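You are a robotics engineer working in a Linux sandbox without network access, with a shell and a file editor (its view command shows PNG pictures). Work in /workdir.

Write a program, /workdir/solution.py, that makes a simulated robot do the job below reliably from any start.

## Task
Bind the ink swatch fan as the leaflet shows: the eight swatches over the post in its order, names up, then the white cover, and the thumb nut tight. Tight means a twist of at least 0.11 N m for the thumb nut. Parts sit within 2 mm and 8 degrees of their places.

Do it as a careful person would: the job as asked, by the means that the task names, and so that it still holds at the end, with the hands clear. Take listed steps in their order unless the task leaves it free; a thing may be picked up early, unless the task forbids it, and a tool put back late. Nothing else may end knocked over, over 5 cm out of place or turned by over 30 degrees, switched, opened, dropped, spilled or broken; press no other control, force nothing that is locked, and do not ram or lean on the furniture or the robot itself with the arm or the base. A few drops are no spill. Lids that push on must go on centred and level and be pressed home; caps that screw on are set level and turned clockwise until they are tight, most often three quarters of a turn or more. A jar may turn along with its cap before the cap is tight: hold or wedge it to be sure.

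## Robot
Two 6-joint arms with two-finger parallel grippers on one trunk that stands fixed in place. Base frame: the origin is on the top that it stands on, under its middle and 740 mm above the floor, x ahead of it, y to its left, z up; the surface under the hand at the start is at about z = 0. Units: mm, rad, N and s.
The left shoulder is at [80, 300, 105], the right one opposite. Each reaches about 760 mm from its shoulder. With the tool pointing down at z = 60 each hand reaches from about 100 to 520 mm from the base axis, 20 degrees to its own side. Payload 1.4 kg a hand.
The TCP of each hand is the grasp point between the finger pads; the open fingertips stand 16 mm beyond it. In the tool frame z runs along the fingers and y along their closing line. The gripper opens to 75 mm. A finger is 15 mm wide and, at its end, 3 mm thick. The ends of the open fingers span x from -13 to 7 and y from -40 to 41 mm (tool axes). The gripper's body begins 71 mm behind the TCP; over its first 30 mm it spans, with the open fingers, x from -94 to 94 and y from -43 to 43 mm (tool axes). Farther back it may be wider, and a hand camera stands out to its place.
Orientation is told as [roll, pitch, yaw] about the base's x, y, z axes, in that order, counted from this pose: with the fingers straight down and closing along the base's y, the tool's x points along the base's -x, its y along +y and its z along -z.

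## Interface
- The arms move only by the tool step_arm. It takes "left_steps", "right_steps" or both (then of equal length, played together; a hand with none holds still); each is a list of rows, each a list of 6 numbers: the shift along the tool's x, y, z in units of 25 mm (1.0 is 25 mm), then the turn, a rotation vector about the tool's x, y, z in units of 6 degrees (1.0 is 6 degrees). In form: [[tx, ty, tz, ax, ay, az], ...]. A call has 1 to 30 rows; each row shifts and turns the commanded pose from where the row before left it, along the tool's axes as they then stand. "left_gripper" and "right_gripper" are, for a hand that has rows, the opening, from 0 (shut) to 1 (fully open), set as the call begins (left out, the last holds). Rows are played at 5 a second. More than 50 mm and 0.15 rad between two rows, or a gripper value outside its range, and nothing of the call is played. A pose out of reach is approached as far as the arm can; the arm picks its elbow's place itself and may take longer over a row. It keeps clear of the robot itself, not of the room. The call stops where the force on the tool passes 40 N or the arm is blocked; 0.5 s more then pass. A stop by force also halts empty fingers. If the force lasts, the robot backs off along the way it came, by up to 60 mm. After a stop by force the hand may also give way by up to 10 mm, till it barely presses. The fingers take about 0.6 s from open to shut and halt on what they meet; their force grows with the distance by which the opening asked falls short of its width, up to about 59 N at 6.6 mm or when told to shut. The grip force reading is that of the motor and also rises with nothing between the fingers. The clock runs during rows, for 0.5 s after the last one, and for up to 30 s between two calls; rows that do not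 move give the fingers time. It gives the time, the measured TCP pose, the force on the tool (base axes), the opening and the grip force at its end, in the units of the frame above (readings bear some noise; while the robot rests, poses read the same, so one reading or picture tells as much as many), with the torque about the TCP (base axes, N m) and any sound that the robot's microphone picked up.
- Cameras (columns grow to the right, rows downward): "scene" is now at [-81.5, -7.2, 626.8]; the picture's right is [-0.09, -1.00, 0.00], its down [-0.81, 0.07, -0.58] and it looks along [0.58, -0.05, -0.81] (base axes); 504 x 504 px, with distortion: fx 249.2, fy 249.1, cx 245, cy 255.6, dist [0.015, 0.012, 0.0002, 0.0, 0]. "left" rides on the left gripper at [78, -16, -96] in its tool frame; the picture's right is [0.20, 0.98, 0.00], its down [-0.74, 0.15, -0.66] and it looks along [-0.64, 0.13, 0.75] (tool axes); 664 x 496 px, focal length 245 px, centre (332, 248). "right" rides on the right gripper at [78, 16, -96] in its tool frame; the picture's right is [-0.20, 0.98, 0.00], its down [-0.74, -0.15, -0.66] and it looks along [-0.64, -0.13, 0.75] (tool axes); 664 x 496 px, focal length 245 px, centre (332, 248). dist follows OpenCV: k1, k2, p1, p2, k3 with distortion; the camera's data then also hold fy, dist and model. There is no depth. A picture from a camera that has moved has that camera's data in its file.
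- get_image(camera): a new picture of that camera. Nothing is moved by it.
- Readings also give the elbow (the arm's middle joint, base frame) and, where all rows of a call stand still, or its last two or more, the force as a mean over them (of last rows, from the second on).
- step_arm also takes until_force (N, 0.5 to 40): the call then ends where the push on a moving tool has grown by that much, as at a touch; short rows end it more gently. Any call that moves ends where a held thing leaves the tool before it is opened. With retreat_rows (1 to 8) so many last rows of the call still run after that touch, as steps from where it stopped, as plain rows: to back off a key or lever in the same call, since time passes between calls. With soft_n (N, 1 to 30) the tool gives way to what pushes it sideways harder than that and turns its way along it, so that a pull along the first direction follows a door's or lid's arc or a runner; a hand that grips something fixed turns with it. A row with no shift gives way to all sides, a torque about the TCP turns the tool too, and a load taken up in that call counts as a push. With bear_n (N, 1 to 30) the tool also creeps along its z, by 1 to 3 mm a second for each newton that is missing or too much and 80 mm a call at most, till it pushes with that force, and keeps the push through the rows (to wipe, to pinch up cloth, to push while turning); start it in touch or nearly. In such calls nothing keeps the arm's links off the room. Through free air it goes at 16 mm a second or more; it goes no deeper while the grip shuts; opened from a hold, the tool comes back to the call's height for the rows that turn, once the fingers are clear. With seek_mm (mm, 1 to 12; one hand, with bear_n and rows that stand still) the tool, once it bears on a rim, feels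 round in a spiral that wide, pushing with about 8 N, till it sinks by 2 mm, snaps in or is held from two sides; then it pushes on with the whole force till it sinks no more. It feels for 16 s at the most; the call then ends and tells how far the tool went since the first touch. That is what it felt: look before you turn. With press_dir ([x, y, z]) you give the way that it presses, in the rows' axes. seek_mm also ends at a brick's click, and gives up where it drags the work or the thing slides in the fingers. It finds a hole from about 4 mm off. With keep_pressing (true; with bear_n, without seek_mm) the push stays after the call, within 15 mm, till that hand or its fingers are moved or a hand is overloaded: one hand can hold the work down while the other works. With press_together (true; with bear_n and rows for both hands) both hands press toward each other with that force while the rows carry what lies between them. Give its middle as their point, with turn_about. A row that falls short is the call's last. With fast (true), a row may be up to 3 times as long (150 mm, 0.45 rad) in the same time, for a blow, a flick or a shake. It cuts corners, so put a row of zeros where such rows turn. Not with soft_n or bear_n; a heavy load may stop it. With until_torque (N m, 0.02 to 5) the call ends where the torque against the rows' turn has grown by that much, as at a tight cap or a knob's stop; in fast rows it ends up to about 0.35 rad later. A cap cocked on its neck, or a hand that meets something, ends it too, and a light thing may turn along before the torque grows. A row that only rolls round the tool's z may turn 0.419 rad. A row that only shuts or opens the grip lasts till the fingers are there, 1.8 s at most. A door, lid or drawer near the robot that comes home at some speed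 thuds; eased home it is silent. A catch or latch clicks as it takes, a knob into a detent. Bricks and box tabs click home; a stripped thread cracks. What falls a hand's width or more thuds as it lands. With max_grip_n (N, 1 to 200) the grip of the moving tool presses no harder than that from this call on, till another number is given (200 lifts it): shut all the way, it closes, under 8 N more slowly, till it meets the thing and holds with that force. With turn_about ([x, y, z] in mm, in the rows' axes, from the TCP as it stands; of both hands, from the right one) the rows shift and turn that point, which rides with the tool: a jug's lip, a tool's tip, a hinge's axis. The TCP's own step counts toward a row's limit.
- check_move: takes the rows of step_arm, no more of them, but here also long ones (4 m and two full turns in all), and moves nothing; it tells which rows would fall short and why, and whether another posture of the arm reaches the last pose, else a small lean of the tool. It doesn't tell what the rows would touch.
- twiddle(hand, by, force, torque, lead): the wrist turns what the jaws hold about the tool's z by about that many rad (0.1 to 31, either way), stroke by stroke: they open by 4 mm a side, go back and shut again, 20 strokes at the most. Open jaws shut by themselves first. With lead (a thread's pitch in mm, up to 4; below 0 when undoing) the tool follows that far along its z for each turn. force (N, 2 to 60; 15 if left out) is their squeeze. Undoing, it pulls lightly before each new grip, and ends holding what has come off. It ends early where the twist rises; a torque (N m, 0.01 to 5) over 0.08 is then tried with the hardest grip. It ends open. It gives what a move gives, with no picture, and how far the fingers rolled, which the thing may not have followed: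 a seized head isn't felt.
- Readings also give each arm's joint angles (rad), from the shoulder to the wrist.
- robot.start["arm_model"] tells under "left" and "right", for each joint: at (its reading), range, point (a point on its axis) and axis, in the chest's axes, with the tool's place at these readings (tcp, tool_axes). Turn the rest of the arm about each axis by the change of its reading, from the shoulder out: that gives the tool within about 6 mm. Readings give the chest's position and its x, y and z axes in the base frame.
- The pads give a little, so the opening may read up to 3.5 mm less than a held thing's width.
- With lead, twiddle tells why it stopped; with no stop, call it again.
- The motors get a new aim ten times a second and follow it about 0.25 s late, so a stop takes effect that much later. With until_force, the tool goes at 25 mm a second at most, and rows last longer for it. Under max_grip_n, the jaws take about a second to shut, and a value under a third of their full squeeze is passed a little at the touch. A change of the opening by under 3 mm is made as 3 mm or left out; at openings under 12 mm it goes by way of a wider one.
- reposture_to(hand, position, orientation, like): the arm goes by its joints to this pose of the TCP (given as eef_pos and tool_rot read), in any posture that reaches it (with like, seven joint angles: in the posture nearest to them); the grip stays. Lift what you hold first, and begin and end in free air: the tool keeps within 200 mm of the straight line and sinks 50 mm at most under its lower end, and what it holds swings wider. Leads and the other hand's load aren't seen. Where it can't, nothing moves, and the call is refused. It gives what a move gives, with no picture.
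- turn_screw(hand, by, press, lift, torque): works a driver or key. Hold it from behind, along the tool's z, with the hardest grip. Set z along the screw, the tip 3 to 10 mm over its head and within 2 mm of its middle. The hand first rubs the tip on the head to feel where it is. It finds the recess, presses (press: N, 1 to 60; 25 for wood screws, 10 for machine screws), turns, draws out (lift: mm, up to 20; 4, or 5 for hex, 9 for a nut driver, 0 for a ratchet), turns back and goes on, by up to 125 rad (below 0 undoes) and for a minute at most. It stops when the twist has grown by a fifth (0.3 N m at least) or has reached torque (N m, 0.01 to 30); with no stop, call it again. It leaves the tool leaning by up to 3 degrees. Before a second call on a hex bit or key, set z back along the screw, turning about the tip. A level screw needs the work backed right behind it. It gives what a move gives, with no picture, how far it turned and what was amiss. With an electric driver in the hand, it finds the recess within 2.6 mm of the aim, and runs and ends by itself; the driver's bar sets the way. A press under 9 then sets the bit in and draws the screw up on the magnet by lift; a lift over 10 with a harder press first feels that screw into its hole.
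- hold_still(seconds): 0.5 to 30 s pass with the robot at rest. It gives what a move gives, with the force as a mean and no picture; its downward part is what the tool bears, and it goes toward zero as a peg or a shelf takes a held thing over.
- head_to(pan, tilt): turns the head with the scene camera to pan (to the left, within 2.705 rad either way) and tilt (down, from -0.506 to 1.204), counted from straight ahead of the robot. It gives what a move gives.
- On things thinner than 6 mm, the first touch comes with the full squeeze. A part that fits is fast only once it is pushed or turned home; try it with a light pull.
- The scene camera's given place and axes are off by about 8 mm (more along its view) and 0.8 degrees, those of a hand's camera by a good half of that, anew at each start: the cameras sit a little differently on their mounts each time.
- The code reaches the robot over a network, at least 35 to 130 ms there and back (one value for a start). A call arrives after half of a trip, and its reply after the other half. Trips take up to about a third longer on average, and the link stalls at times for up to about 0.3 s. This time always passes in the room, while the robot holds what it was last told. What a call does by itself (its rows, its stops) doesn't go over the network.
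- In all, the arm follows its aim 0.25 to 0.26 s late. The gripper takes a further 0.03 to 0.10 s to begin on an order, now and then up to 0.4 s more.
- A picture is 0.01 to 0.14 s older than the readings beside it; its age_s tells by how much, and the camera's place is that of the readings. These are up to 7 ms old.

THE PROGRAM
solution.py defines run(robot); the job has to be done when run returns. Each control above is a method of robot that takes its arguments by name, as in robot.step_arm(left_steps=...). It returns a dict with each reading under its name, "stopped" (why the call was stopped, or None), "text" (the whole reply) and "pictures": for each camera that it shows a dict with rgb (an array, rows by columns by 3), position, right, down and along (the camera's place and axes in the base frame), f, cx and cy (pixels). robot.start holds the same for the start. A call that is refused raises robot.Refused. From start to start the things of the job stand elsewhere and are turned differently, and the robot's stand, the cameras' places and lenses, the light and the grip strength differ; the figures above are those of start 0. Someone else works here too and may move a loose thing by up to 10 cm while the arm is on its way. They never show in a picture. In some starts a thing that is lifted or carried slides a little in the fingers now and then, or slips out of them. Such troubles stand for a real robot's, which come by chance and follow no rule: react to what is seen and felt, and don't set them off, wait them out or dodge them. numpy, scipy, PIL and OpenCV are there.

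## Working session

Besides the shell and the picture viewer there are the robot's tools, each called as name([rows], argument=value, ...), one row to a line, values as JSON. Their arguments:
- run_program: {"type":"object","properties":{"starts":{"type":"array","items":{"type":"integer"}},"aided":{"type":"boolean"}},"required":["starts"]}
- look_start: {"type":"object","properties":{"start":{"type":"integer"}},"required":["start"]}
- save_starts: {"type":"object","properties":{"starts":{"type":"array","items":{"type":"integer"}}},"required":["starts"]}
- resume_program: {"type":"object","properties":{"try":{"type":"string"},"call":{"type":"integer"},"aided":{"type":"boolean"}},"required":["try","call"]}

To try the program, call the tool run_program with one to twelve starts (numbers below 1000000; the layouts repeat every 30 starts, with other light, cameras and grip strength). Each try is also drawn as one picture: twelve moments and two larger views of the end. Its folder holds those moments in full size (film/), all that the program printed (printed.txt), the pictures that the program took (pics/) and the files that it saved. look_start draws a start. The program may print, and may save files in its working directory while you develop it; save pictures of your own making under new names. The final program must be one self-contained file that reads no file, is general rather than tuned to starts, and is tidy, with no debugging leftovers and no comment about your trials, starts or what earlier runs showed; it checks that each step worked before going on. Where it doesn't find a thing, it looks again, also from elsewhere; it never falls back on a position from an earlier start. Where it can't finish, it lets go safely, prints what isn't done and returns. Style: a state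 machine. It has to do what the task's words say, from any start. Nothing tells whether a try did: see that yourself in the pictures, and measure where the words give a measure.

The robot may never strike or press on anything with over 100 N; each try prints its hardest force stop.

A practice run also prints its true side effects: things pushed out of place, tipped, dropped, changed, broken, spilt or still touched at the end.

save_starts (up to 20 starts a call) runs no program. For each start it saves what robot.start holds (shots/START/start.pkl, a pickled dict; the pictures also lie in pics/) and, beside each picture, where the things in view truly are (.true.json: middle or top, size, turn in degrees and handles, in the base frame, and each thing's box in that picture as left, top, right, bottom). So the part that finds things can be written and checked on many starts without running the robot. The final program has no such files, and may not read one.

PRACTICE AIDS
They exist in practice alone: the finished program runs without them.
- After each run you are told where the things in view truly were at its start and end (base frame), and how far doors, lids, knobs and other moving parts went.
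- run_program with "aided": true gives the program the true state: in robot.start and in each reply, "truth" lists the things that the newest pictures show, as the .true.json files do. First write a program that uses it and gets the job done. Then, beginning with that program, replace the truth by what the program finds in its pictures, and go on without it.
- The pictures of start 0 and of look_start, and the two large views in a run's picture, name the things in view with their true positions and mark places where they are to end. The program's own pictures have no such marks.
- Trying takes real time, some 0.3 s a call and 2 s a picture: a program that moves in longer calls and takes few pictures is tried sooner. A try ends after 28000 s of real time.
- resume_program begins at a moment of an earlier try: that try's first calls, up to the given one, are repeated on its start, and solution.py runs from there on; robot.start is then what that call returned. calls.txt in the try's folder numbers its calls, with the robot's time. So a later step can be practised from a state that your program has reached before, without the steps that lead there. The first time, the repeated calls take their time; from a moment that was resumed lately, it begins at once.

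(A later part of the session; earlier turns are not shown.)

View /workdir/view/t.png

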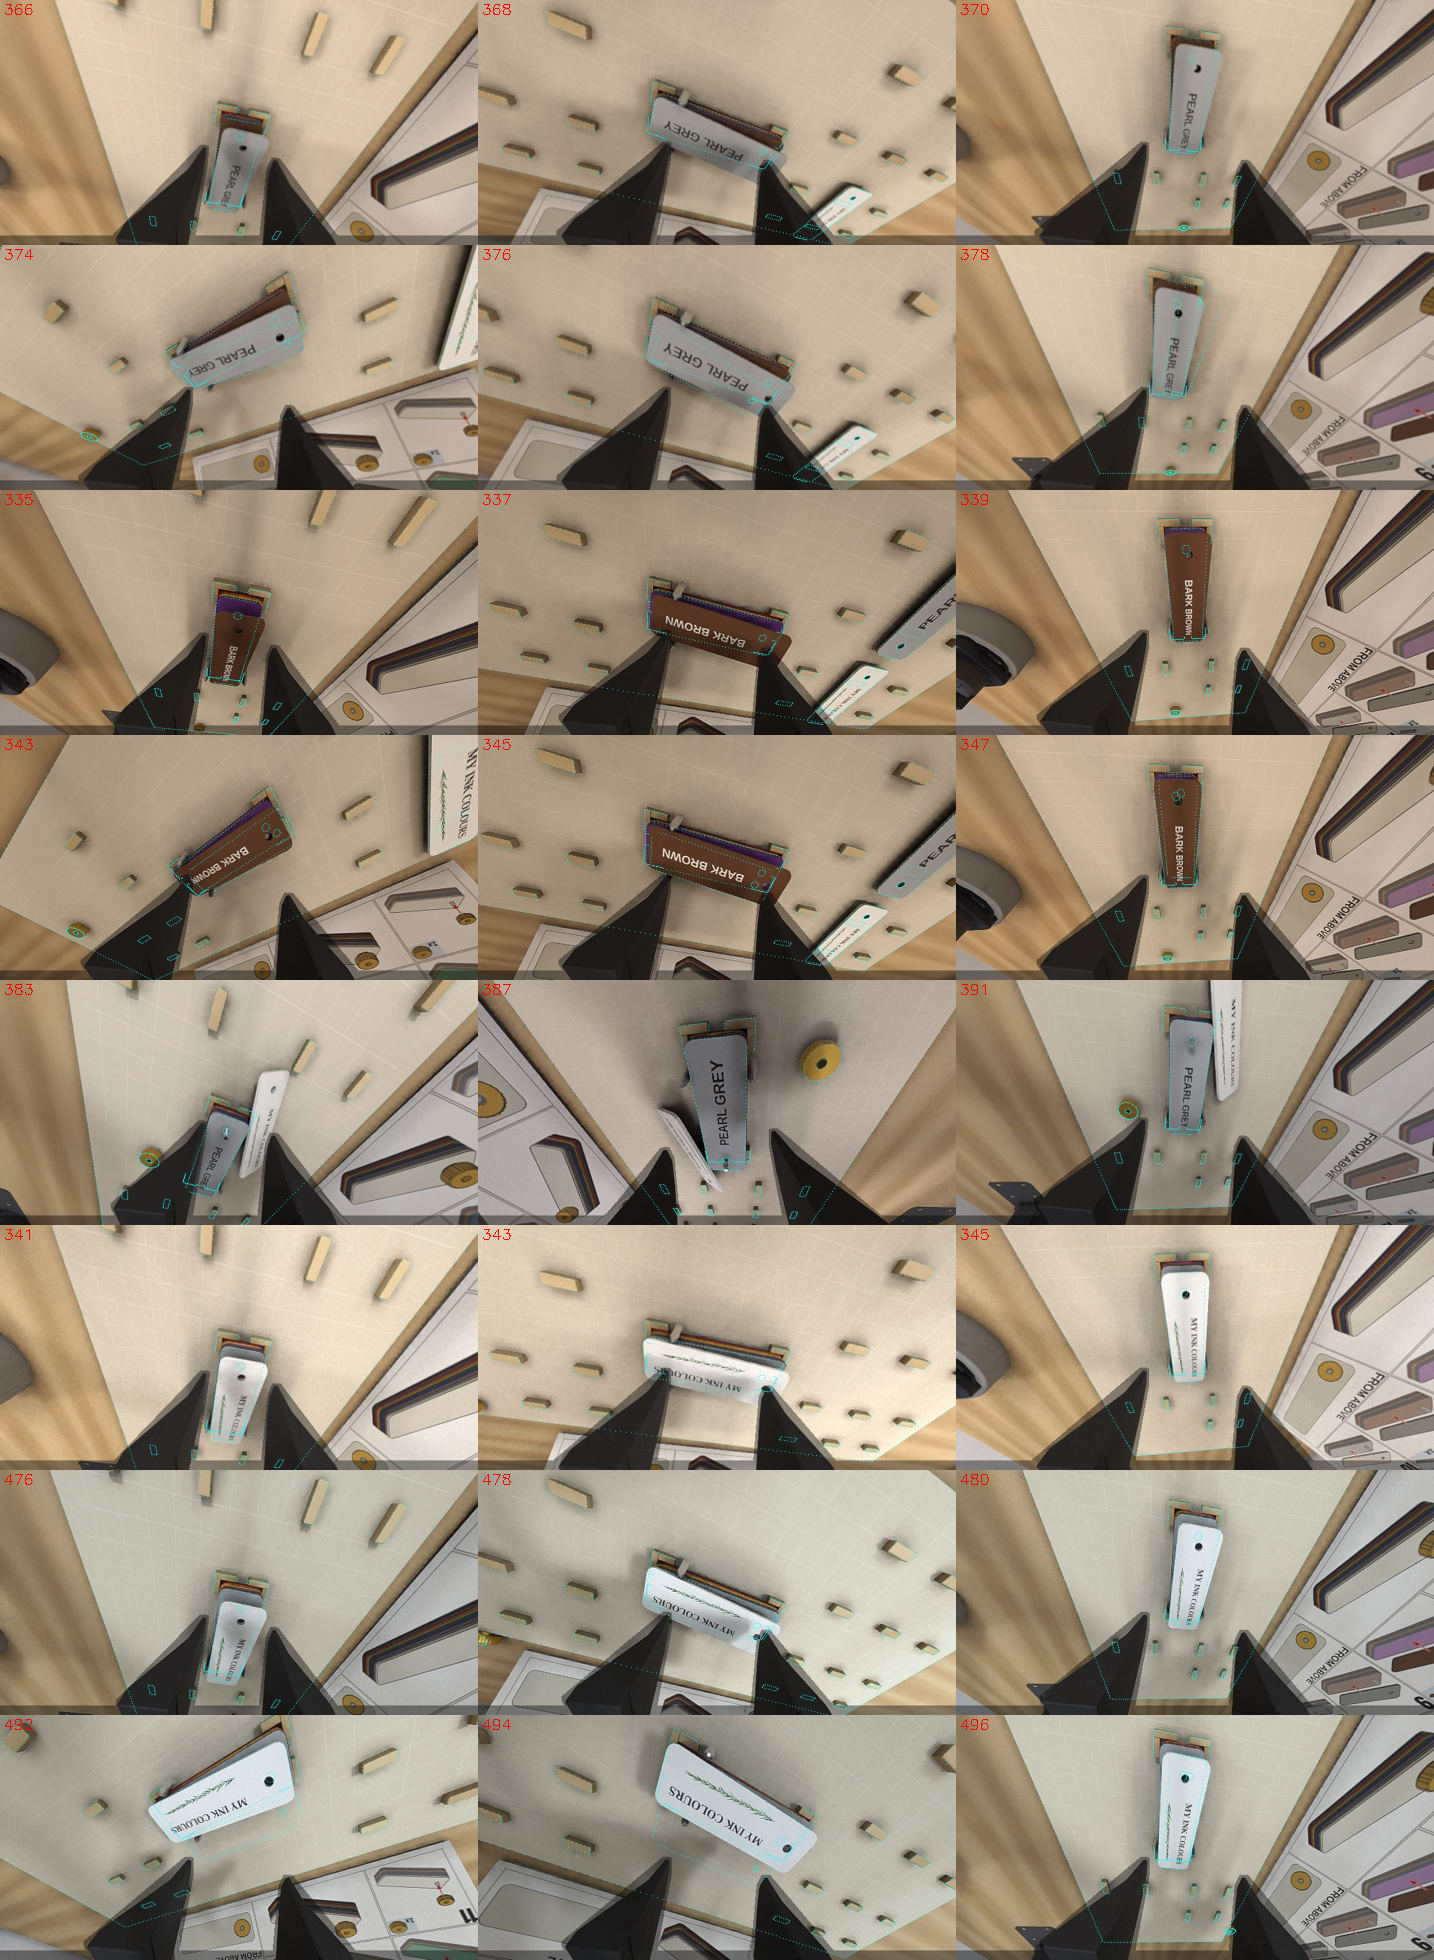

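```bash
cd /workdir && wc -l src/*.py && cat src/a_geometry.py src/b_vision.py
```

```text
  266 src/a_geometry.py
  391 src/b_vision.py
  278 src/c_arm.py
  338 src/d_table.py
  211 src/e_plan.py
  390 src/f_job.py
 1874 total
"""Bind the ink swatch fan: eight swatches over the post, the white cover, the thumb nut.

The scene camera maps the board. The hand cameras fit the outlines of the known parts, which
gives the places of the parts and teaches each arm how far its motor readings are off. The left
hand threads every part; a part that it cannot take the right way round is first laid out anew.
Units are mm, rad and N.
"""
import collections
import copy
import functools
import itertools

import cv2
import numpy as np
from scipy.spatial.transform import Rotation

# The leaflet's order, from the back cover up.
ORDER = ("red", "orange", "yellow", "green", "blue", "purple", "brown", "grey", "cover")

# A plate's frame has its origin in the middle of its top face and its x towards the hole.
PLATE_LENGTH, PLATE_WIDTH, CORNER_RADIUS = 120.0, 38.0, 6.0
HOLE_AT, HOLE_RADIUS = 45.0, 3.4
BOARD_LENGTH, BOARD_WIDTH, BOARD_TOP = 620.0, 280.0, 10.0
REST_TOP = 19.2          # of the jig's corner blocks, and of the bars on which the plates wait
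BACK_TOP = 19.5          # of the back cover in its jig
BAR_SIZE = np.array([24.0, 8.0])
BARS = np.array([(x, side * y) for side, xs in ((1, (-125, 125, 195, 265)), (-1, (-195, -125, 125, 195, 265)))
                 for x in xs for y in (38.0, 98.0)])        # their middles, counted from the jig
POST_TOP, PIN_TOP = 48.0, 45.0
PIN_AT = (-35.0, 22.5)
NUT_RADIUS, NUT_HEIGHT, NUT_HEAD, NUT_BORE = 11.4, 13.0, 10.0, 3.0
LEAFLET_GAP, LEAFLET_LEAN, LEAFLET_HEIGHT = 12.0, np.radians(26), 270.0

# Colours against the board's: log brightness, log red/green, log green/blue.
COLOURS = {
    "red": (-0.94, 1.31, -0.46), "orange": (-0.56, 0.52, 0.76), "yellow": (-0.6, 0.13, 1.58),
    "green": (-0.72, -0.89, 0.20), "blue": (-0.84, -0.48, -0.66), "purple": (-0.5, 0.46, -0.8),
    "brown": (-0.89, 0.31, 0.18), "grey": (-0.04, -0.06, -0.10), "cover": (0.22, -0.05, -0.09),
    "back": (-1.28, -0.03, -0.12), "nut": (-0.7, 0.18, 0.61), "blocks": (-0.12, 0.10, 0.22),
    "bars": (-0.12, 0.10, 0.22), "board": (0.0, 0.0, 0.0),
}
PALE = ("grey", "cover")

# The gripper in the tool frame.
FULL_OPENING = 75.0
TIP = np.array([0.0, 0.0, 16.0])        # between the fingers' ends
FINGER_RIM = np.array([(6.4, 43.4, 0), (6.9, 40.1, 16), (7, 37.5, 16), (-4.2, 37.5, 16),
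                       (-13.5, 37.5, 6)])   # an open finger's outline, as its camera sees it
LEFT_CAMERA_AT = np.array([78.4, -16.3, -96.6])     # the right one is its mirror image
LEFT_CAMERA_AXES = np.array([(0.2029, 0.9792, 0), (-0.7383, 0.1531, -0.6569), (-0.6432, 0.1332, 0.754)]).T
TOOL_DOWN = np.diag([-1.0, 1.0, -1.0])
UP = np.array([0.0, 0.0, 1.0])


# ---------------------------------------------------------------- poses

def turn(rotvec):
    return Rotation.from_rotvec(rotvec).as_matrix()


def pose(position=(0, 0, 0), rotation=None):
    result = np.eye(4)
    result[:3, 3] = position
    if rotation is not None:
        result[:3, :3] = rotation
    return result


def flat_pose(x, y, z, yaw):
    return pose((x, y, z), turn(yaw * UP))


def inverse(frame):
    return pose(-frame[:3, :3].T @ frame[:3, 3], frame[:3, :3].T)


def carry(frame, points):
    """Points given in a frame, in that frame's parent."""
    return np.asarray(points, float) @ frame[:3, :3].T + frame[:3, 3]


def nudge(frame, twist):
    """The frame shifted by twist[:3] and turned about its origin by twist[3:]."""
    return pose(frame[:3, 3] + twist[:3], turn(twist[3:]) @ frame[:3, :3])


def shifted(frame, shift):
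    return pose(frame[:3, 3] + shift, frame[:3, :3])


def twist_between(start, end):
    spin = Rotation.from_matrix(end[:3, :3] @ start[:3, :3].T).as_rotvec()
    return np.r_[end[:3, 3] - start[:3, 3], spin]


def yaw_of(frame):
    return np.arctan2(frame[1, 0], frame[0, 0])


def tilt_of(frame):
    return np.arccos(np.clip(frame[2, 2], -1, 1))


def wrap(angle):
    return (angle + np.pi) % (2 * np.pi) - np.pi


def square_up(matrix):
    u, _, vt = np.linalg.svd(matrix)
    return u @ vt


def spread(x, y, z, roll, pitch, yaw):
    """Covariance of a twist from standard deviations in mm and degrees."""
    return np.diag(np.r_[x, y, z, np.radians([roll, pitch, yaw])] ** 2)


def in_axes(frame, doubt):
    """A covariance given in a frame's axes, in the axes of that frame's parent."""
    spin = np.kron(np.eye(2), frame[:3, :3])
    return spin @ doubt @ spin.T


def grid(xs, ys, z):
    x, y = np.meshgrid(xs, ys, indexing="ij")
    return np.stack([x, y, np.full(x.shape, float(z))], -1)


# ---------------------------------------------------------------- shapes

def line_edge(start, end, normal, step):
    count = int(np.hypot(*np.subtract(end, start)) / step) + 1
    return np.linspace(start, end, count), np.tile(normal, (count, 1))


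def box_edges(length, width, corner, step):
    a, b = length / 2, width / 2
    return [edge for s in (1, -1) for edge in (
        line_edge((corner - a, s * b), (a - corner, s * b), (0, s), step),
        line_edge((s * a, corner - b), (s * a, b - corner), (s, 0), step * 0.7))]


def round_edge(centre_x, radius, outward, count):
    angles = np.arange(count) * 2 * np.pi / count
    normals = np.c_[np.cos(angles), np.sin(angles)]
    return normals * radius + (centre_x, 0), normals * outward


class Shape:
    """The edges of a thing's top face, with the side that drops below them."""

    def __init__(self, edges, side, size=None, bore=None):
        rim_count = sum(len(points) for points, _ in edges)
        edges = edges + ([bore] if bore else [])
        self.points, self.normals = (
            np.pad(np.vstack([edge[i] for edge in edges]).astype(float), ((0, 0), (0, 1)))
            for i in (0, 1))
        self.rim = np.arange(len(self.points)) < rim_count
        self.ends = self.rim & (np.abs(self.normals[:, 0]) > 0.7)
        self.side = side
        self.size = size


def thickness(name):
    return 3.0 if name in ("cover", "back") else 2.0


def grip_width(name):
    return 2 * NUT_RADIUS if name == "nut" else PLATE_WIDTH


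def plate_shape(name):
    bore = None if name == "back" else round_edge(HOLE_AT, HOLE_RADIUS, -1, 14)
    return Shape(box_edges(PLATE_LENGTH, PLATE_WIDTH, CORNER_RADIUS + 0.5, 3.0), thickness(name),
                 (PLATE_LENGTH, PLATE_WIDTH, thickness(name)), bore)


def block_edges():
    """Outer edges of the jig's four L-shaped corner blocks."""
    return [edge for a in (1, -1) for b in (1, -1) for edge in (
        line_edge((a * 65.3, b * 6.5), (a * 65.3, b * 23), (a, 0), 1.2),
        line_edge((a * 47.5, b * 24.3), (a * 64, b * 24.3), (0, b), 1.2),
        line_edge((a * 61.5, b * 5.0), (a * 64.2, b * 5.0), (0, -b), 1.2))]


SHAPES = {name: plate_shape(name) for name in ORDER + ("back",)}
SHAPES["blocks"] = Shape(block_edges(), 0.0)
SHAPES["bars"] = Shape([(points + middle, normals) for middle in BARS
                        for points, normals in box_edges(*BAR_SIZE, 1.5, 3.4)], 0.0)
SHAPES["board"] = Shape(box_edges(BOARD_LENGTH, BOARD_WIDTH, 3.0, 7.0), BOARD_TOP)
SHAPES["nut"] = Shape([round_edge(0, NUT_RADIUS, 1, 48)], NUT_HEAD,
                      (2 * NUT_RADIUS, 2 * NUT_RADIUS, NUT_HEIGHT), round_edge(0, NUT_BORE, -1, 14))


class Thing:
    """A shape at a pose, with the covariance of that pose."""

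    def __init__(self, name, frame, doubt, hole_clue=0.0):
        self.name, self.frame, self.doubt = name, frame, doubt
        self.hole_clue = hole_clue      # how clearly the hole has been seen at the +x end
        self.shape = SHAPES[name]

    @property
    def position(self):
        return self.frame[:3, 3]

    @property
    def hole_known(self):
        return self.name == "nut" or self.hole_clue > 0.3

    @property
    def known(self):
        """Whether a hand camera has seen it where it lies, and which end has the hole."""
        return self.hole_known and self.doubt is not ROUGHLY

    @property
    def leans(self):
        return self.doubt is LEANING

    def at(self, frame, doubt=None):
        """A copy at another pose."""
        return Thing(self.name, frame, self.doubt if doubt is None else doubt, self.hole_clue)

    def resembles(self, other):
        """Whether it lies about as the other does."""
        return self.leans == other.leans and np.abs(self.corners() - other.corners()).max() < 10

    def corners(self):
        length, width, height = self.shape.size
        return carry(self.frame, [(x * length / 2, y * width / 2, z)
                                  for x in (-1, 1) for y in (-1, 1) for z in (0, -height)])

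    def covers(self, points, margin):
        """Which points lie over or under the thing, or within the margin of it."""
        local = carry(inverse(self.frame), points)
        half = np.array(self.shape.size[:2]) / 2 + margin
        return (np.abs(local[..., :2]) < half).all(-1)

    def hides(self, eye, points, margin):
        """Which points the thing hides from the eye."""
        length, width, height = self.shape.size
        low = np.array([-length / 2 - margin, -width / 2 - margin, -height])
        high = np.array([length / 2 + margin, width / 2 + margin, 0.0])
        local = inverse(self.frame)
        origin = carry(local, eye)
        rays = carry(local, points) - origin + 1e-9
        a, b = (low - origin) / rays, (high - origin) / rays
        enter, leave = np.minimum(a, b).max(-1), np.maximum(a, b).min(-1)
        return (enter < leave) & (enter < 1 - 1e-3) & (leave > 0)


def lying(shift, yaw):
    """Doubt about a thing that lies flat at a known height."""
    return spread(shift, shift, 0.05, 0.03, 0.03, yaw)


def floating(shift, angle):
    return spread(shift, shift, shift, angle, angle, angle)


FIXED = lying(0.02, 0.01)
CLOSELY = spread(0.8, 0.8, 0.2, 0.1, 0.1, 0.6)      # a part seen to lie level
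ABOUT = spread(2, 2, 1, 0.5, 0.5, 1.5)
ROUGHLY = spread(6, 6, 6, 2, 2, 4)                  # a part that no hand camera has seen where it lies
LEANING = floating(2, 20)       # an upright stand-in for a leaning nut, with its x along the lean
HALF_TURN = flat_pose(0, 0, 0, np.pi)

# ---------------------------------------------------------------- pictures

PALM_ROW = 330      # below this row a hand camera sees its own gripper


def colour_features(rgb, board):
    logs = np.log((rgb + 12.0) / (board + 12.0))
    return np.stack([logs.mean(-1), logs[..., 0] - logs[..., 1], logs[..., 1] - logs[..., 2]], -1)


def mismatch(features, name):
    """How far colour features are from a part's, in light or in shade: a squared distance."""
    brightness, *hue = COLOURS[name]
    hue_spread = 0.2 if name == "back" else 0.05 + 0.2 * np.hypot(*hue)
    light_spread = 0.6 if name == "nut" else 0.35
    return (((features[..., 0] - brightness) / light_spread) ** 2
            + ((features[..., 1:] - hue) ** 2).sum(-1) / hue_spread ** 2)


def likeness(features, name):
    return np.exp(-0.5 * mismatch(features, name)).astype(np.float32)


def lit_colour(colours):
    brightness = colours.sum(1)
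    return np.median(colours[brightness >= np.percentile(brightness, 30)], 0)


def camera_frame(picture):
    axes = np.c_[picture["right"], picture["down"], picture["along"]]
    return pose(picture["position"], square_up(axes))


class View:
    """A picture with its camera, which rides at `mount` on the pose `carrier`."""

    def __init__(self, picture, carrier=None, mount=None):
        self.rgb = picture["rgb"].astype(np.float32)
        self.focal = np.array([picture["f"], picture.get("fy", picture["f"])])
        self.centre = np.array([picture["cx"], picture["cy"]]) - 0.5
        self.distortion = picture.get("dist")
        self.carrier = camera_frame(picture) if carrier is None else carrier
        self.mount = np.eye(4) if mount is None else mount
        self.clear = np.ones(self.rgb.shape[:2], np.float32)
        self.seen = set()       # what has been recognised in it
        self.board_colour = np.percentile(self.rgb[:len(self.rgb) // 2], 70, axis=(0, 1))

    @property
    def camera(self):
        return self.carrier @ self.mount

    @property
    def eye(self):
        return self.camera[:3, 3]

    def pixels(self, local):
        """Pixels of points in the camera's frame; those behind it land far outside."""
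        depth = local[..., 2:]
        xy = np.where(depth > 5, local[..., :2] / np.maximum(depth, 5), 9.0)
        if self.distortion is not None:
            k1, k2, p1, p2, k3 = self.distortion
            x, y = xy[..., :1], xy[..., 1:]
            r2 = x * x + y * y
            xy = xy * (1 + k1 * r2 + k2 * r2 ** 2 + k3 * r2 ** 3) + np.concatenate(
                [2 * p1 * x * y + p2 * (r2 + 2 * x * x), p1 * (r2 + 2 * y * y) + 2 * p2 * x * y], -1)
        return xy * self.focal + self.centre

    def project(self, points):
        return self.pixels(carry(inverse(self.camera), points))

    def project_nudged(self, points, twists):
        """Pixels of the points for each of many twists of the carrier."""
        pivot = self.carrier[:3, 3]
        return self.project((points - pivot - twists[:, None, :3]) @ turn(twists[:, 3:]) + pivot)

    def sample(self, pixels, image=None):
        image = self.rgb if image is None else image
        flat = np.clip(pixels, -1e4, 1e4).astype(np.float32).reshape(-1, pixels.shape[-2], 2)
        values = cv2.remap(image, flat[..., 0], flat[..., 1], cv2.INTER_LINEAR, borderValue=0)
        return values.reshape(pixels.shape[:-1] + image.shape[2:])

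    def sees(self, points):
        return self.sample(self.project(points), self.clear) > 0.99

    def features(self, points):
        return colour_features(self.sample(self.project(points)), self.board_colour)

    def mask_gripper(self, opening):
        hulls = [[(x, s * (opening / 2 + y), z) for z, xs, ys in (
            (16, (-4, 7), (0, 3)), (-62, (-70, 12), (0, 23))) for x in xs for y in ys]
            for s in (1, -1)]
        for hull in hulls:
            pixels = self.pixels(carry(inverse(self.mount), hull))
            cv2.fillConvexPoly(self.clear, cv2.convexHull(pixels.round().astype(np.int32)), 0.0)
        self.clear[PALM_ROW:] = 0
        self.clear = cv2.erode(self.clear, np.ones((7, 7), np.uint8))

    def with_fingers(self):
        """A copy in which only the gripper's body is masked."""
        other = copy.copy(self)
        other.clear = np.ones_like(self.clear)
        other.clear[PALM_ROW:] = 0
        return other

    def balance(self, board, things):
        """Take the board's colour from where it lies bare."""
        points = carry(board.frame, grid(np.arange(-296, 297, 8.0), np.arange(-128, 129, 8.0), 0))
        points = points.reshape(-1, 3)
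        bare = self.sees(points)
        for thing in things:
            if thing.shape.size:
                bare &= ~thing.covers(points, 10) & ~thing.hides(self.eye, points, 6)
        if bare.sum() > 20:
            colours = self.sample(self.project(points[bare]))
            self.board_colour = lit_colour(colours)
            unclipped = colours[colours.max(1) < 250]
            if self.board_colour.max() >= 250 and len(unclipped) > 20:
                hue = lit_colour(unclipped)
                self.board_colour = hue * (self.board_colour / hue).max()


# ---------------------------------------------------------------- fitting outlines

class Match:
    """How well an outline fits a picture, from its points that are in view and that lie on an edge."""

    def __init__(self, shape, in_view=(), hits=()):
        in_view, hits = np.array(in_view, int), np.array(hits, int)
        self.hits, self.count = len(hits), len(in_view)
        self.shows_bore = (~shape.rim[hits]).sum() >= 10
        # The ends count on their own, as only they or the hole fix an outline lengthwise.
        lengthwise = 0.1 + shape.ends[hits].sum() / max(shape.ends[in_view].sum(), 10)
        self.agreement = min(self.hits / max(self.count, 40), max(lengthwise, 0.7 * self.shows_bore))


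def hidden(view, points, owner, occluders, margin):
    """Which points of a thing are hidden by other things."""
    result = np.zeros(points.shape[:-1], bool)
    for other in occluders:
        if other.name != owner.name and other.shape.size:
            result |= other.hides(view.eye, points, margin)
    return result


def find_edges(view, thing, reach, occluders):
    """Look along the normals of a thing's outline for the edges in the picture.

    Returns the outline's indices, the pixels found, the normals in the picture, which of them
    were in view and which showed an edge.
    """
    shape, frame = thing.shape, thing.frame
    points, normals = carry(frame, shape.points), shape.normals @ frame[:3, :3].T
    index = np.flatnonzero(view.sees(points) & view.sees(points + 2 * normals)
                           & ~hidden(view, points, thing, occluders, 1.5)
                           & (shape.rim | thing.hole_known))
    if not len(index):
        return index, np.zeros((0, 2)), np.zeros((0, 2)), np.zeros(0, bool)
    points, normals = points[index], normals[index]
    top = view.project(points)
    along = view.project(points + 0.2 * np.cross(frame[:3, 2], normals)) - top
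    along /= np.linalg.norm(along, axis=1, keepdims=True) + 1e-9
    across = along[:, ::-1] * (1, -1)
    across *= np.sign(((view.project(points + 0.2 * normals) - top) * across).sum(1))[:, None]
    side = ((view.project(points - shape.side * frame[:3, 2]) - top) * across).sum(1)
    side = np.where(shape.rim[index], np.maximum(side, 0), 0)
    steps = np.arange(-reach - 1.5, reach + 1.6, 0.5)

    def profile(offset):
        line = top[:, None] + (steps + offset[:, None])[..., None] * across[:, None]
        return sum(view.sample(line + k * along[:, None]) for k in (-0.8, 0, 0.8)) / 3

    def slope(colours):
        return np.sqrt(np.linalg.norm(colours[:, 4:-1] - colours[:, 1:-4], axis=2))

    upper = profile(np.zeros(len(top)))
    strength = (slope(upper) + slope(profile(side))) / 2
    offsets = (steps[4:-1] + steps[1:-4]) / 2
    inside = likeness(colour_features(upper[:, :-5], view.board_colour), thing.name)
    inside = cv2.dilate(inside, np.array([[1, 1, 1, 0, 0]], np.uint8))
    score = strength * (0.4 + inside) * np.exp(-0.25 * (offsets / reach) ** 2)
    rows, best = np.arange(len(top)), np.clip(score.argmax(1), 1, len(offsets) - 2)
    for _ in range(2):
        climb = np.stack([strength[rows, best + k] for k in (-1, 0, 1)]).argmax(0) - 1
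        best = np.clip(best + climb, 1, len(offsets) - 2)
    a, b, c = (strength[rows, best + k] for k in (-1, 0, 1))
    offset = offsets[best] + 0.5 * np.clip(0.5 * (a - c) / np.minimum(a - 2 * b + c, -1e-6), -1, 1)
    found = (b > 2.6) & (b >= a) & (b >= c)
    return index, top + offset[:, None] * across, across, found


def edge_terms(view, thing, edges):
    """Residuals in pixels, the outline's points, and each residual's slope by its point."""
    index, pixels, across, found = edges
    points = carry(thing.frame, thing.shape.points[index[found]])
    local = carry(inverse(view.camera), points)
    normal = across[found]
    residuals = ((view.pixels(local) - pixels[found]) * normal).sum(1)
    slope = np.c_[normal, -(normal * local[:, :2]).sum(1) / local[:, 2]]
    return residuals, points, slope * (view.focal[0] / local[:, 2:]) @ view.camera[:3, :3].T


def fit_outlines(view, doubt, things, reach, occluders=(), expected=None):
    """Move the camera and the things, each within its doubt, till the outlines match.

    The camera's doubt is about the carrier pose `expected`, or else about its present one.
    Returns its remaining doubt and, by name, each thing's Match.
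    """
    size = 6 * (len(things) + 1)
    prior = np.zeros((size, size))
    for k, covariance in enumerate([doubt] + [thing.doubt for thing in things]):
        prior[6 * k:6 * k + 6, 6 * k:6 * k + 6] = np.linalg.inv(covariance)
    origins = [view.carrier if expected is None else expected] + [thing.frame for thing in things]
    state = np.r_[twist_between(origins[0], view.carrier), np.zeros(size - 6)]
    for span in [r for r in (12, 8, 5, 3) if r <= reach] + [2, 1.5]:
        edges = [find_edges(view, thing, span, occluders) for thing in things]
        for scale in (span / 2, span / 3, span / 4):
            normal, gradient, matches = prior.copy(), prior @ state, {}
            for k, (thing, found) in enumerate(zip(things, edges), 1):
                residuals, points, slope = edge_terms(view, thing, found)
                jacobian = np.c_[-slope, -np.cross(points - view.carrier[:3, 3], slope),
                                 slope, np.cross(points - thing.position, slope)]
                weights = 2.0 / (1 + (residuals / scale) ** 2) ** 1.5
                columns = np.r_[0:6, 6 * k:6 * k + 6]
                normal[np.ix_(columns, columns)] += jacobian.T @ (jacobian * weights[:, None])
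                gradient[columns] += jacobian.T @ (weights * residuals)
                matches[thing.name] = Match(thing.shape, found[0], found[0][found[3]][np.abs(residuals) < 0.7])
            state -= np.linalg.solve(normal, gradient)
            view.carrier = nudge(origins[0], state[:6])
            for k, thing in enumerate(things, 1):
                thing.frame = nudge(origins[k], state[6 * k:6 * k + 6])
    return np.linalg.inv(normal)[:6, :6], matches


def random_search(score, doubt, blurs):
    """The twist with the best score within a doubt, sought in ever sharper pictures."""
    random = np.random.default_rng(0)
    mean, covariance, stiffness = np.zeros(6), 1.5 * doubt, np.linalg.inv(doubt)
    for blur in blurs:
        twists = mean + random.standard_normal((700, 6)) @ np.linalg.cholesky(covariance).T
        scores = score(twists, blur) - 0.3 * ((twists @ stiffness) * twists).sum(1)
        elite = twists[np.argsort(-scores)[:35]]
        mean, covariance = elite.mean(0), 1.5 * np.cov(elite.T) + 0.0002 * doubt
    return mean


def match_colours(view, things, doubt, move_camera, occluders=()):
    """Move the camera, or else the one thing, so that outlines enclose their colours."""
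    features = colour_features(view.rgb, view.board_colour)
    probes = []
    for thing in things:
        rim = np.flatnonzero(thing.shape.rim)[::3]
        points, normals = thing.shape.points[rim], thing.shape.normals[rim]
        points = carry(thing.frame, np.r_[points - 3 * normals, points + 4 * normals])
        weights = np.repeat([1.0, -0.8], len(rim)) * ~hidden(view, points, thing, occluders, 2)
        probes.append((points, weights, likeness(features, thing.name) * view.clear))

    def pixels(points, twists):
        if move_camera:
            return view.project_nudged(points, twists)
        pivot = things[0].position
        return view.project((points - pivot) @ turn(-twists[:, 3:]) + pivot + twists[:, None, :3])

    def score(twists, blur):
        return sum(view.sample(pixels(points, twists), cv2.GaussianBlur(image, (0, 0), blur)) @ weights
                   for points, weights, image in probes)

    twist = random_search(score, doubt, (7, 5, 4, 3, 2, 1.5, 1))
    if move_camera:
        view.carrier = nudge(view.carrier, twist)
    else:
        things[0].frame = nudge(things[0].frame, twist)


def measure_mount(picture, mount):
    """A hand camera's twist about the fingertips from its nominal mount, with the hand wide open."""
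    view = View(picture, pose(TIP), pose(-TIP) @ mount)
    points, normals = [], []
    for side in (1, -1):
        rim = FINGER_RIM * (1, side, 1)
        for start, end in zip(rim, rim[1:]):
            count = int(np.linalg.norm(end - start) / 0.7)
            points.append(start + (np.arange(count)[:, None] + 0.5) / count * (end - start))
            normal = side * (view.project(end) - view.project(start))[::-1] * (-1, 1)
            normals.append(np.tile(normal / np.linalg.norm(normal), (count, 1)))
    points, normals = np.vstack(points), np.vstack(normals)
    brightness = view.rgb.max(2)
    finger_level = np.percentile(brightness[255:300, 190:470], 25)

    def score(twists, blur):
        pixels, step = view.project_nudged(points, twists), max(blur, 1.0)
        soft = cv2.GaussianBlur(view.rgb, (0, 0), blur)
        inner, outer = (view.sample(pixels + s * step * normals, soft) for s in (-1, 1))
        level = view.sample(pixels - (step + 1) * normals, brightness) / finger_level
        contrast = np.sqrt(np.linalg.norm(outer - inner, axis=2)) * (outer.max(2) > inner.max(2))
        return (contrast / (1 + (level / 2.5) ** 4)).sum(1) / 3

    return random_search(score, floating(5, 0.4), (4, 3, 2.5, 2, 1.5, 1, 0.7, 0.5, 0.5))


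def visible(view, points, thing, occluders):
    return view.sees(points) & ~hidden(view, points, thing, occluders, 1)


def colour_share(view, thing, occluders=()):
    """The share of a thing's top face whose colour fits the thing better than it fits others."""
    rim = thing.shape.rim
    points = carry(thing.frame, thing.shape.points[rim] - 4 * thing.shape.normals[rim])
    features = view.features(points)[visible(view, points, thing, occluders)]
    if len(features) < 12:
        return 0.0
    alike = PALE + ("board",) if thing.name in PALE else (thing.name,)
    rivals = [mismatch(features, name) for name in ORDER + ("board",) if name not in alike]
    return (np.min([mismatch(features, name) for name in alike], 0) < np.min(rivals, 0)).mean()


def brass_patch(view, middle):
    """The middle of a nut-sized yellow patch near a point, as far from the eye as that; or None."""
    sight = (middle - view.eye) / np.linalg.norm(middle - view.eye)
    across = np.cross(sight, UP) / np.linalg.norm(sight[:2])
    square = grid(*[np.arange(-18.0, 19)] * 2, 0)[..., :2]
    disc = square[np.linalg.norm(square, axis=2) < 18] @ np.array([across, np.cross(sight, across)])
    for _ in range(5):
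        points = middle + disc
        yellowness = view.features(points)[:, 2] * view.sees(points)
        ground, peak = np.percentile(yellowness, (50, 90))
        patch = points[yellowness >= (ground + peak) / 2]
        middle = patch.mean(0)
    log('brass', round(peak - ground, 2), len(patch), middle)
    return middle if peak - ground > 0.25 and 180 < len(patch) < 480 else None


def shows_print(view, plate, occluders=()):
    """Whether a plate shows lettering along its middle; None if the picture doesn't tell."""
    points = carry(plate.frame, grid(np.arange(-24, 25, 1.0), np.arange(-4, 5, 1.0), 0))
    seen = visible(view, points.reshape(-1, 3), plate, occluders).reshape(points.shape[:2])
    seen = seen[4:] & seen[:-4]
    if seen.mean() < 0.5:
        return None
    brightness = view.features(points)[..., 0]
    contrast = np.percentile(np.abs(brightness[4:] + brightness[:-4] - 2 * brightness[2:-2])[seen], 80)
    return None if 0.15 < contrast < 0.25 else bool(contrast > 0.2)


def hole_evidence(view, plate, occluders):
    """Above 0 if the plate's +x end shows a clean hole or its other end shows none."""
    rings = np.pad([round_edge(0, radius, 1, 24)[0] for radius in (1.7, 5.5, 8)], ((0, 0), (0, 0), (0, 1)))
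    shifts = np.arange(-12, 13, 1.5)

    def evidence(x):
        points = carry(plate.frame, rings.reshape(-1, 3) + np.outer(x + shifts, (1, 0, 0))[:, None])
        seen = visible(view, points, plate, occluders).all(1)
        features = view.features(points)
        contrast = np.linalg.norm(features - np.median(features[:, 24:], 1, keepdims=True), axis=2)
        clean = np.percentile(contrast[:, :24], 25, 1) - 1.5 * np.percentile(contrast[:, 24:], 90, 1)
        best = clean[seen].max(initial=0)
        return best if best > 0.15 else -0.2 * seen.all()

    return evidence(HOLE_AT) - evidence(-HOLE_AT)


# ---------------------------------------------------------------- searching a plane

CELL = 2.0


def search_plane(view, name, points, taken=()):
    """The best place for a part on a level grid of points: (score from 0 to 1, pose).

    The places of the things taken count only where the part's colour lies on top of them.
    """
    features = view.features(points)
    image = likeness(features, name) * view.sees(points)
    for thing in taken:
        image *= ~thing.covers(points, 2) | (mismatch(features, thing.name) > mismatch(features, name) + 6)
    span = np.arange(-72, 73, CELL)
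    u, v = np.meshgrid(span, span, indexing="ij")
    best = (-1.0, None)
    for yaw in [0.0] if name == "nut" else np.radians(np.arange(0, 180, 5)):
        if name == "nut":
            outside = np.hypot(u, v) - NUT_RADIUS
        else:
            along, across = u * np.cos(yaw) + v * np.sin(yaw), v * np.cos(yaw) - u * np.sin(yaw)
            outside = np.maximum(np.abs(along) - PLATE_LENGTH / 2, np.abs(across) - PLATE_WIDTH / 2)
        inner, ring = (outside < -1) & (outside > -10), (outside > 3) & (outside < 10)
        kernel = (inner / inner.sum() - ring / ring.sum()).astype(np.float32)
        scores = cv2.filter2D(image, -1, kernel, borderType=cv2.BORDER_REPLICATE)
        i, j = np.unravel_index(scores.argmax(), scores.shape)
        if scores[i, j] > best[0]:
            best = float(scores[i, j]), flat_pose(*points[i, j], yaw)
    return best
```

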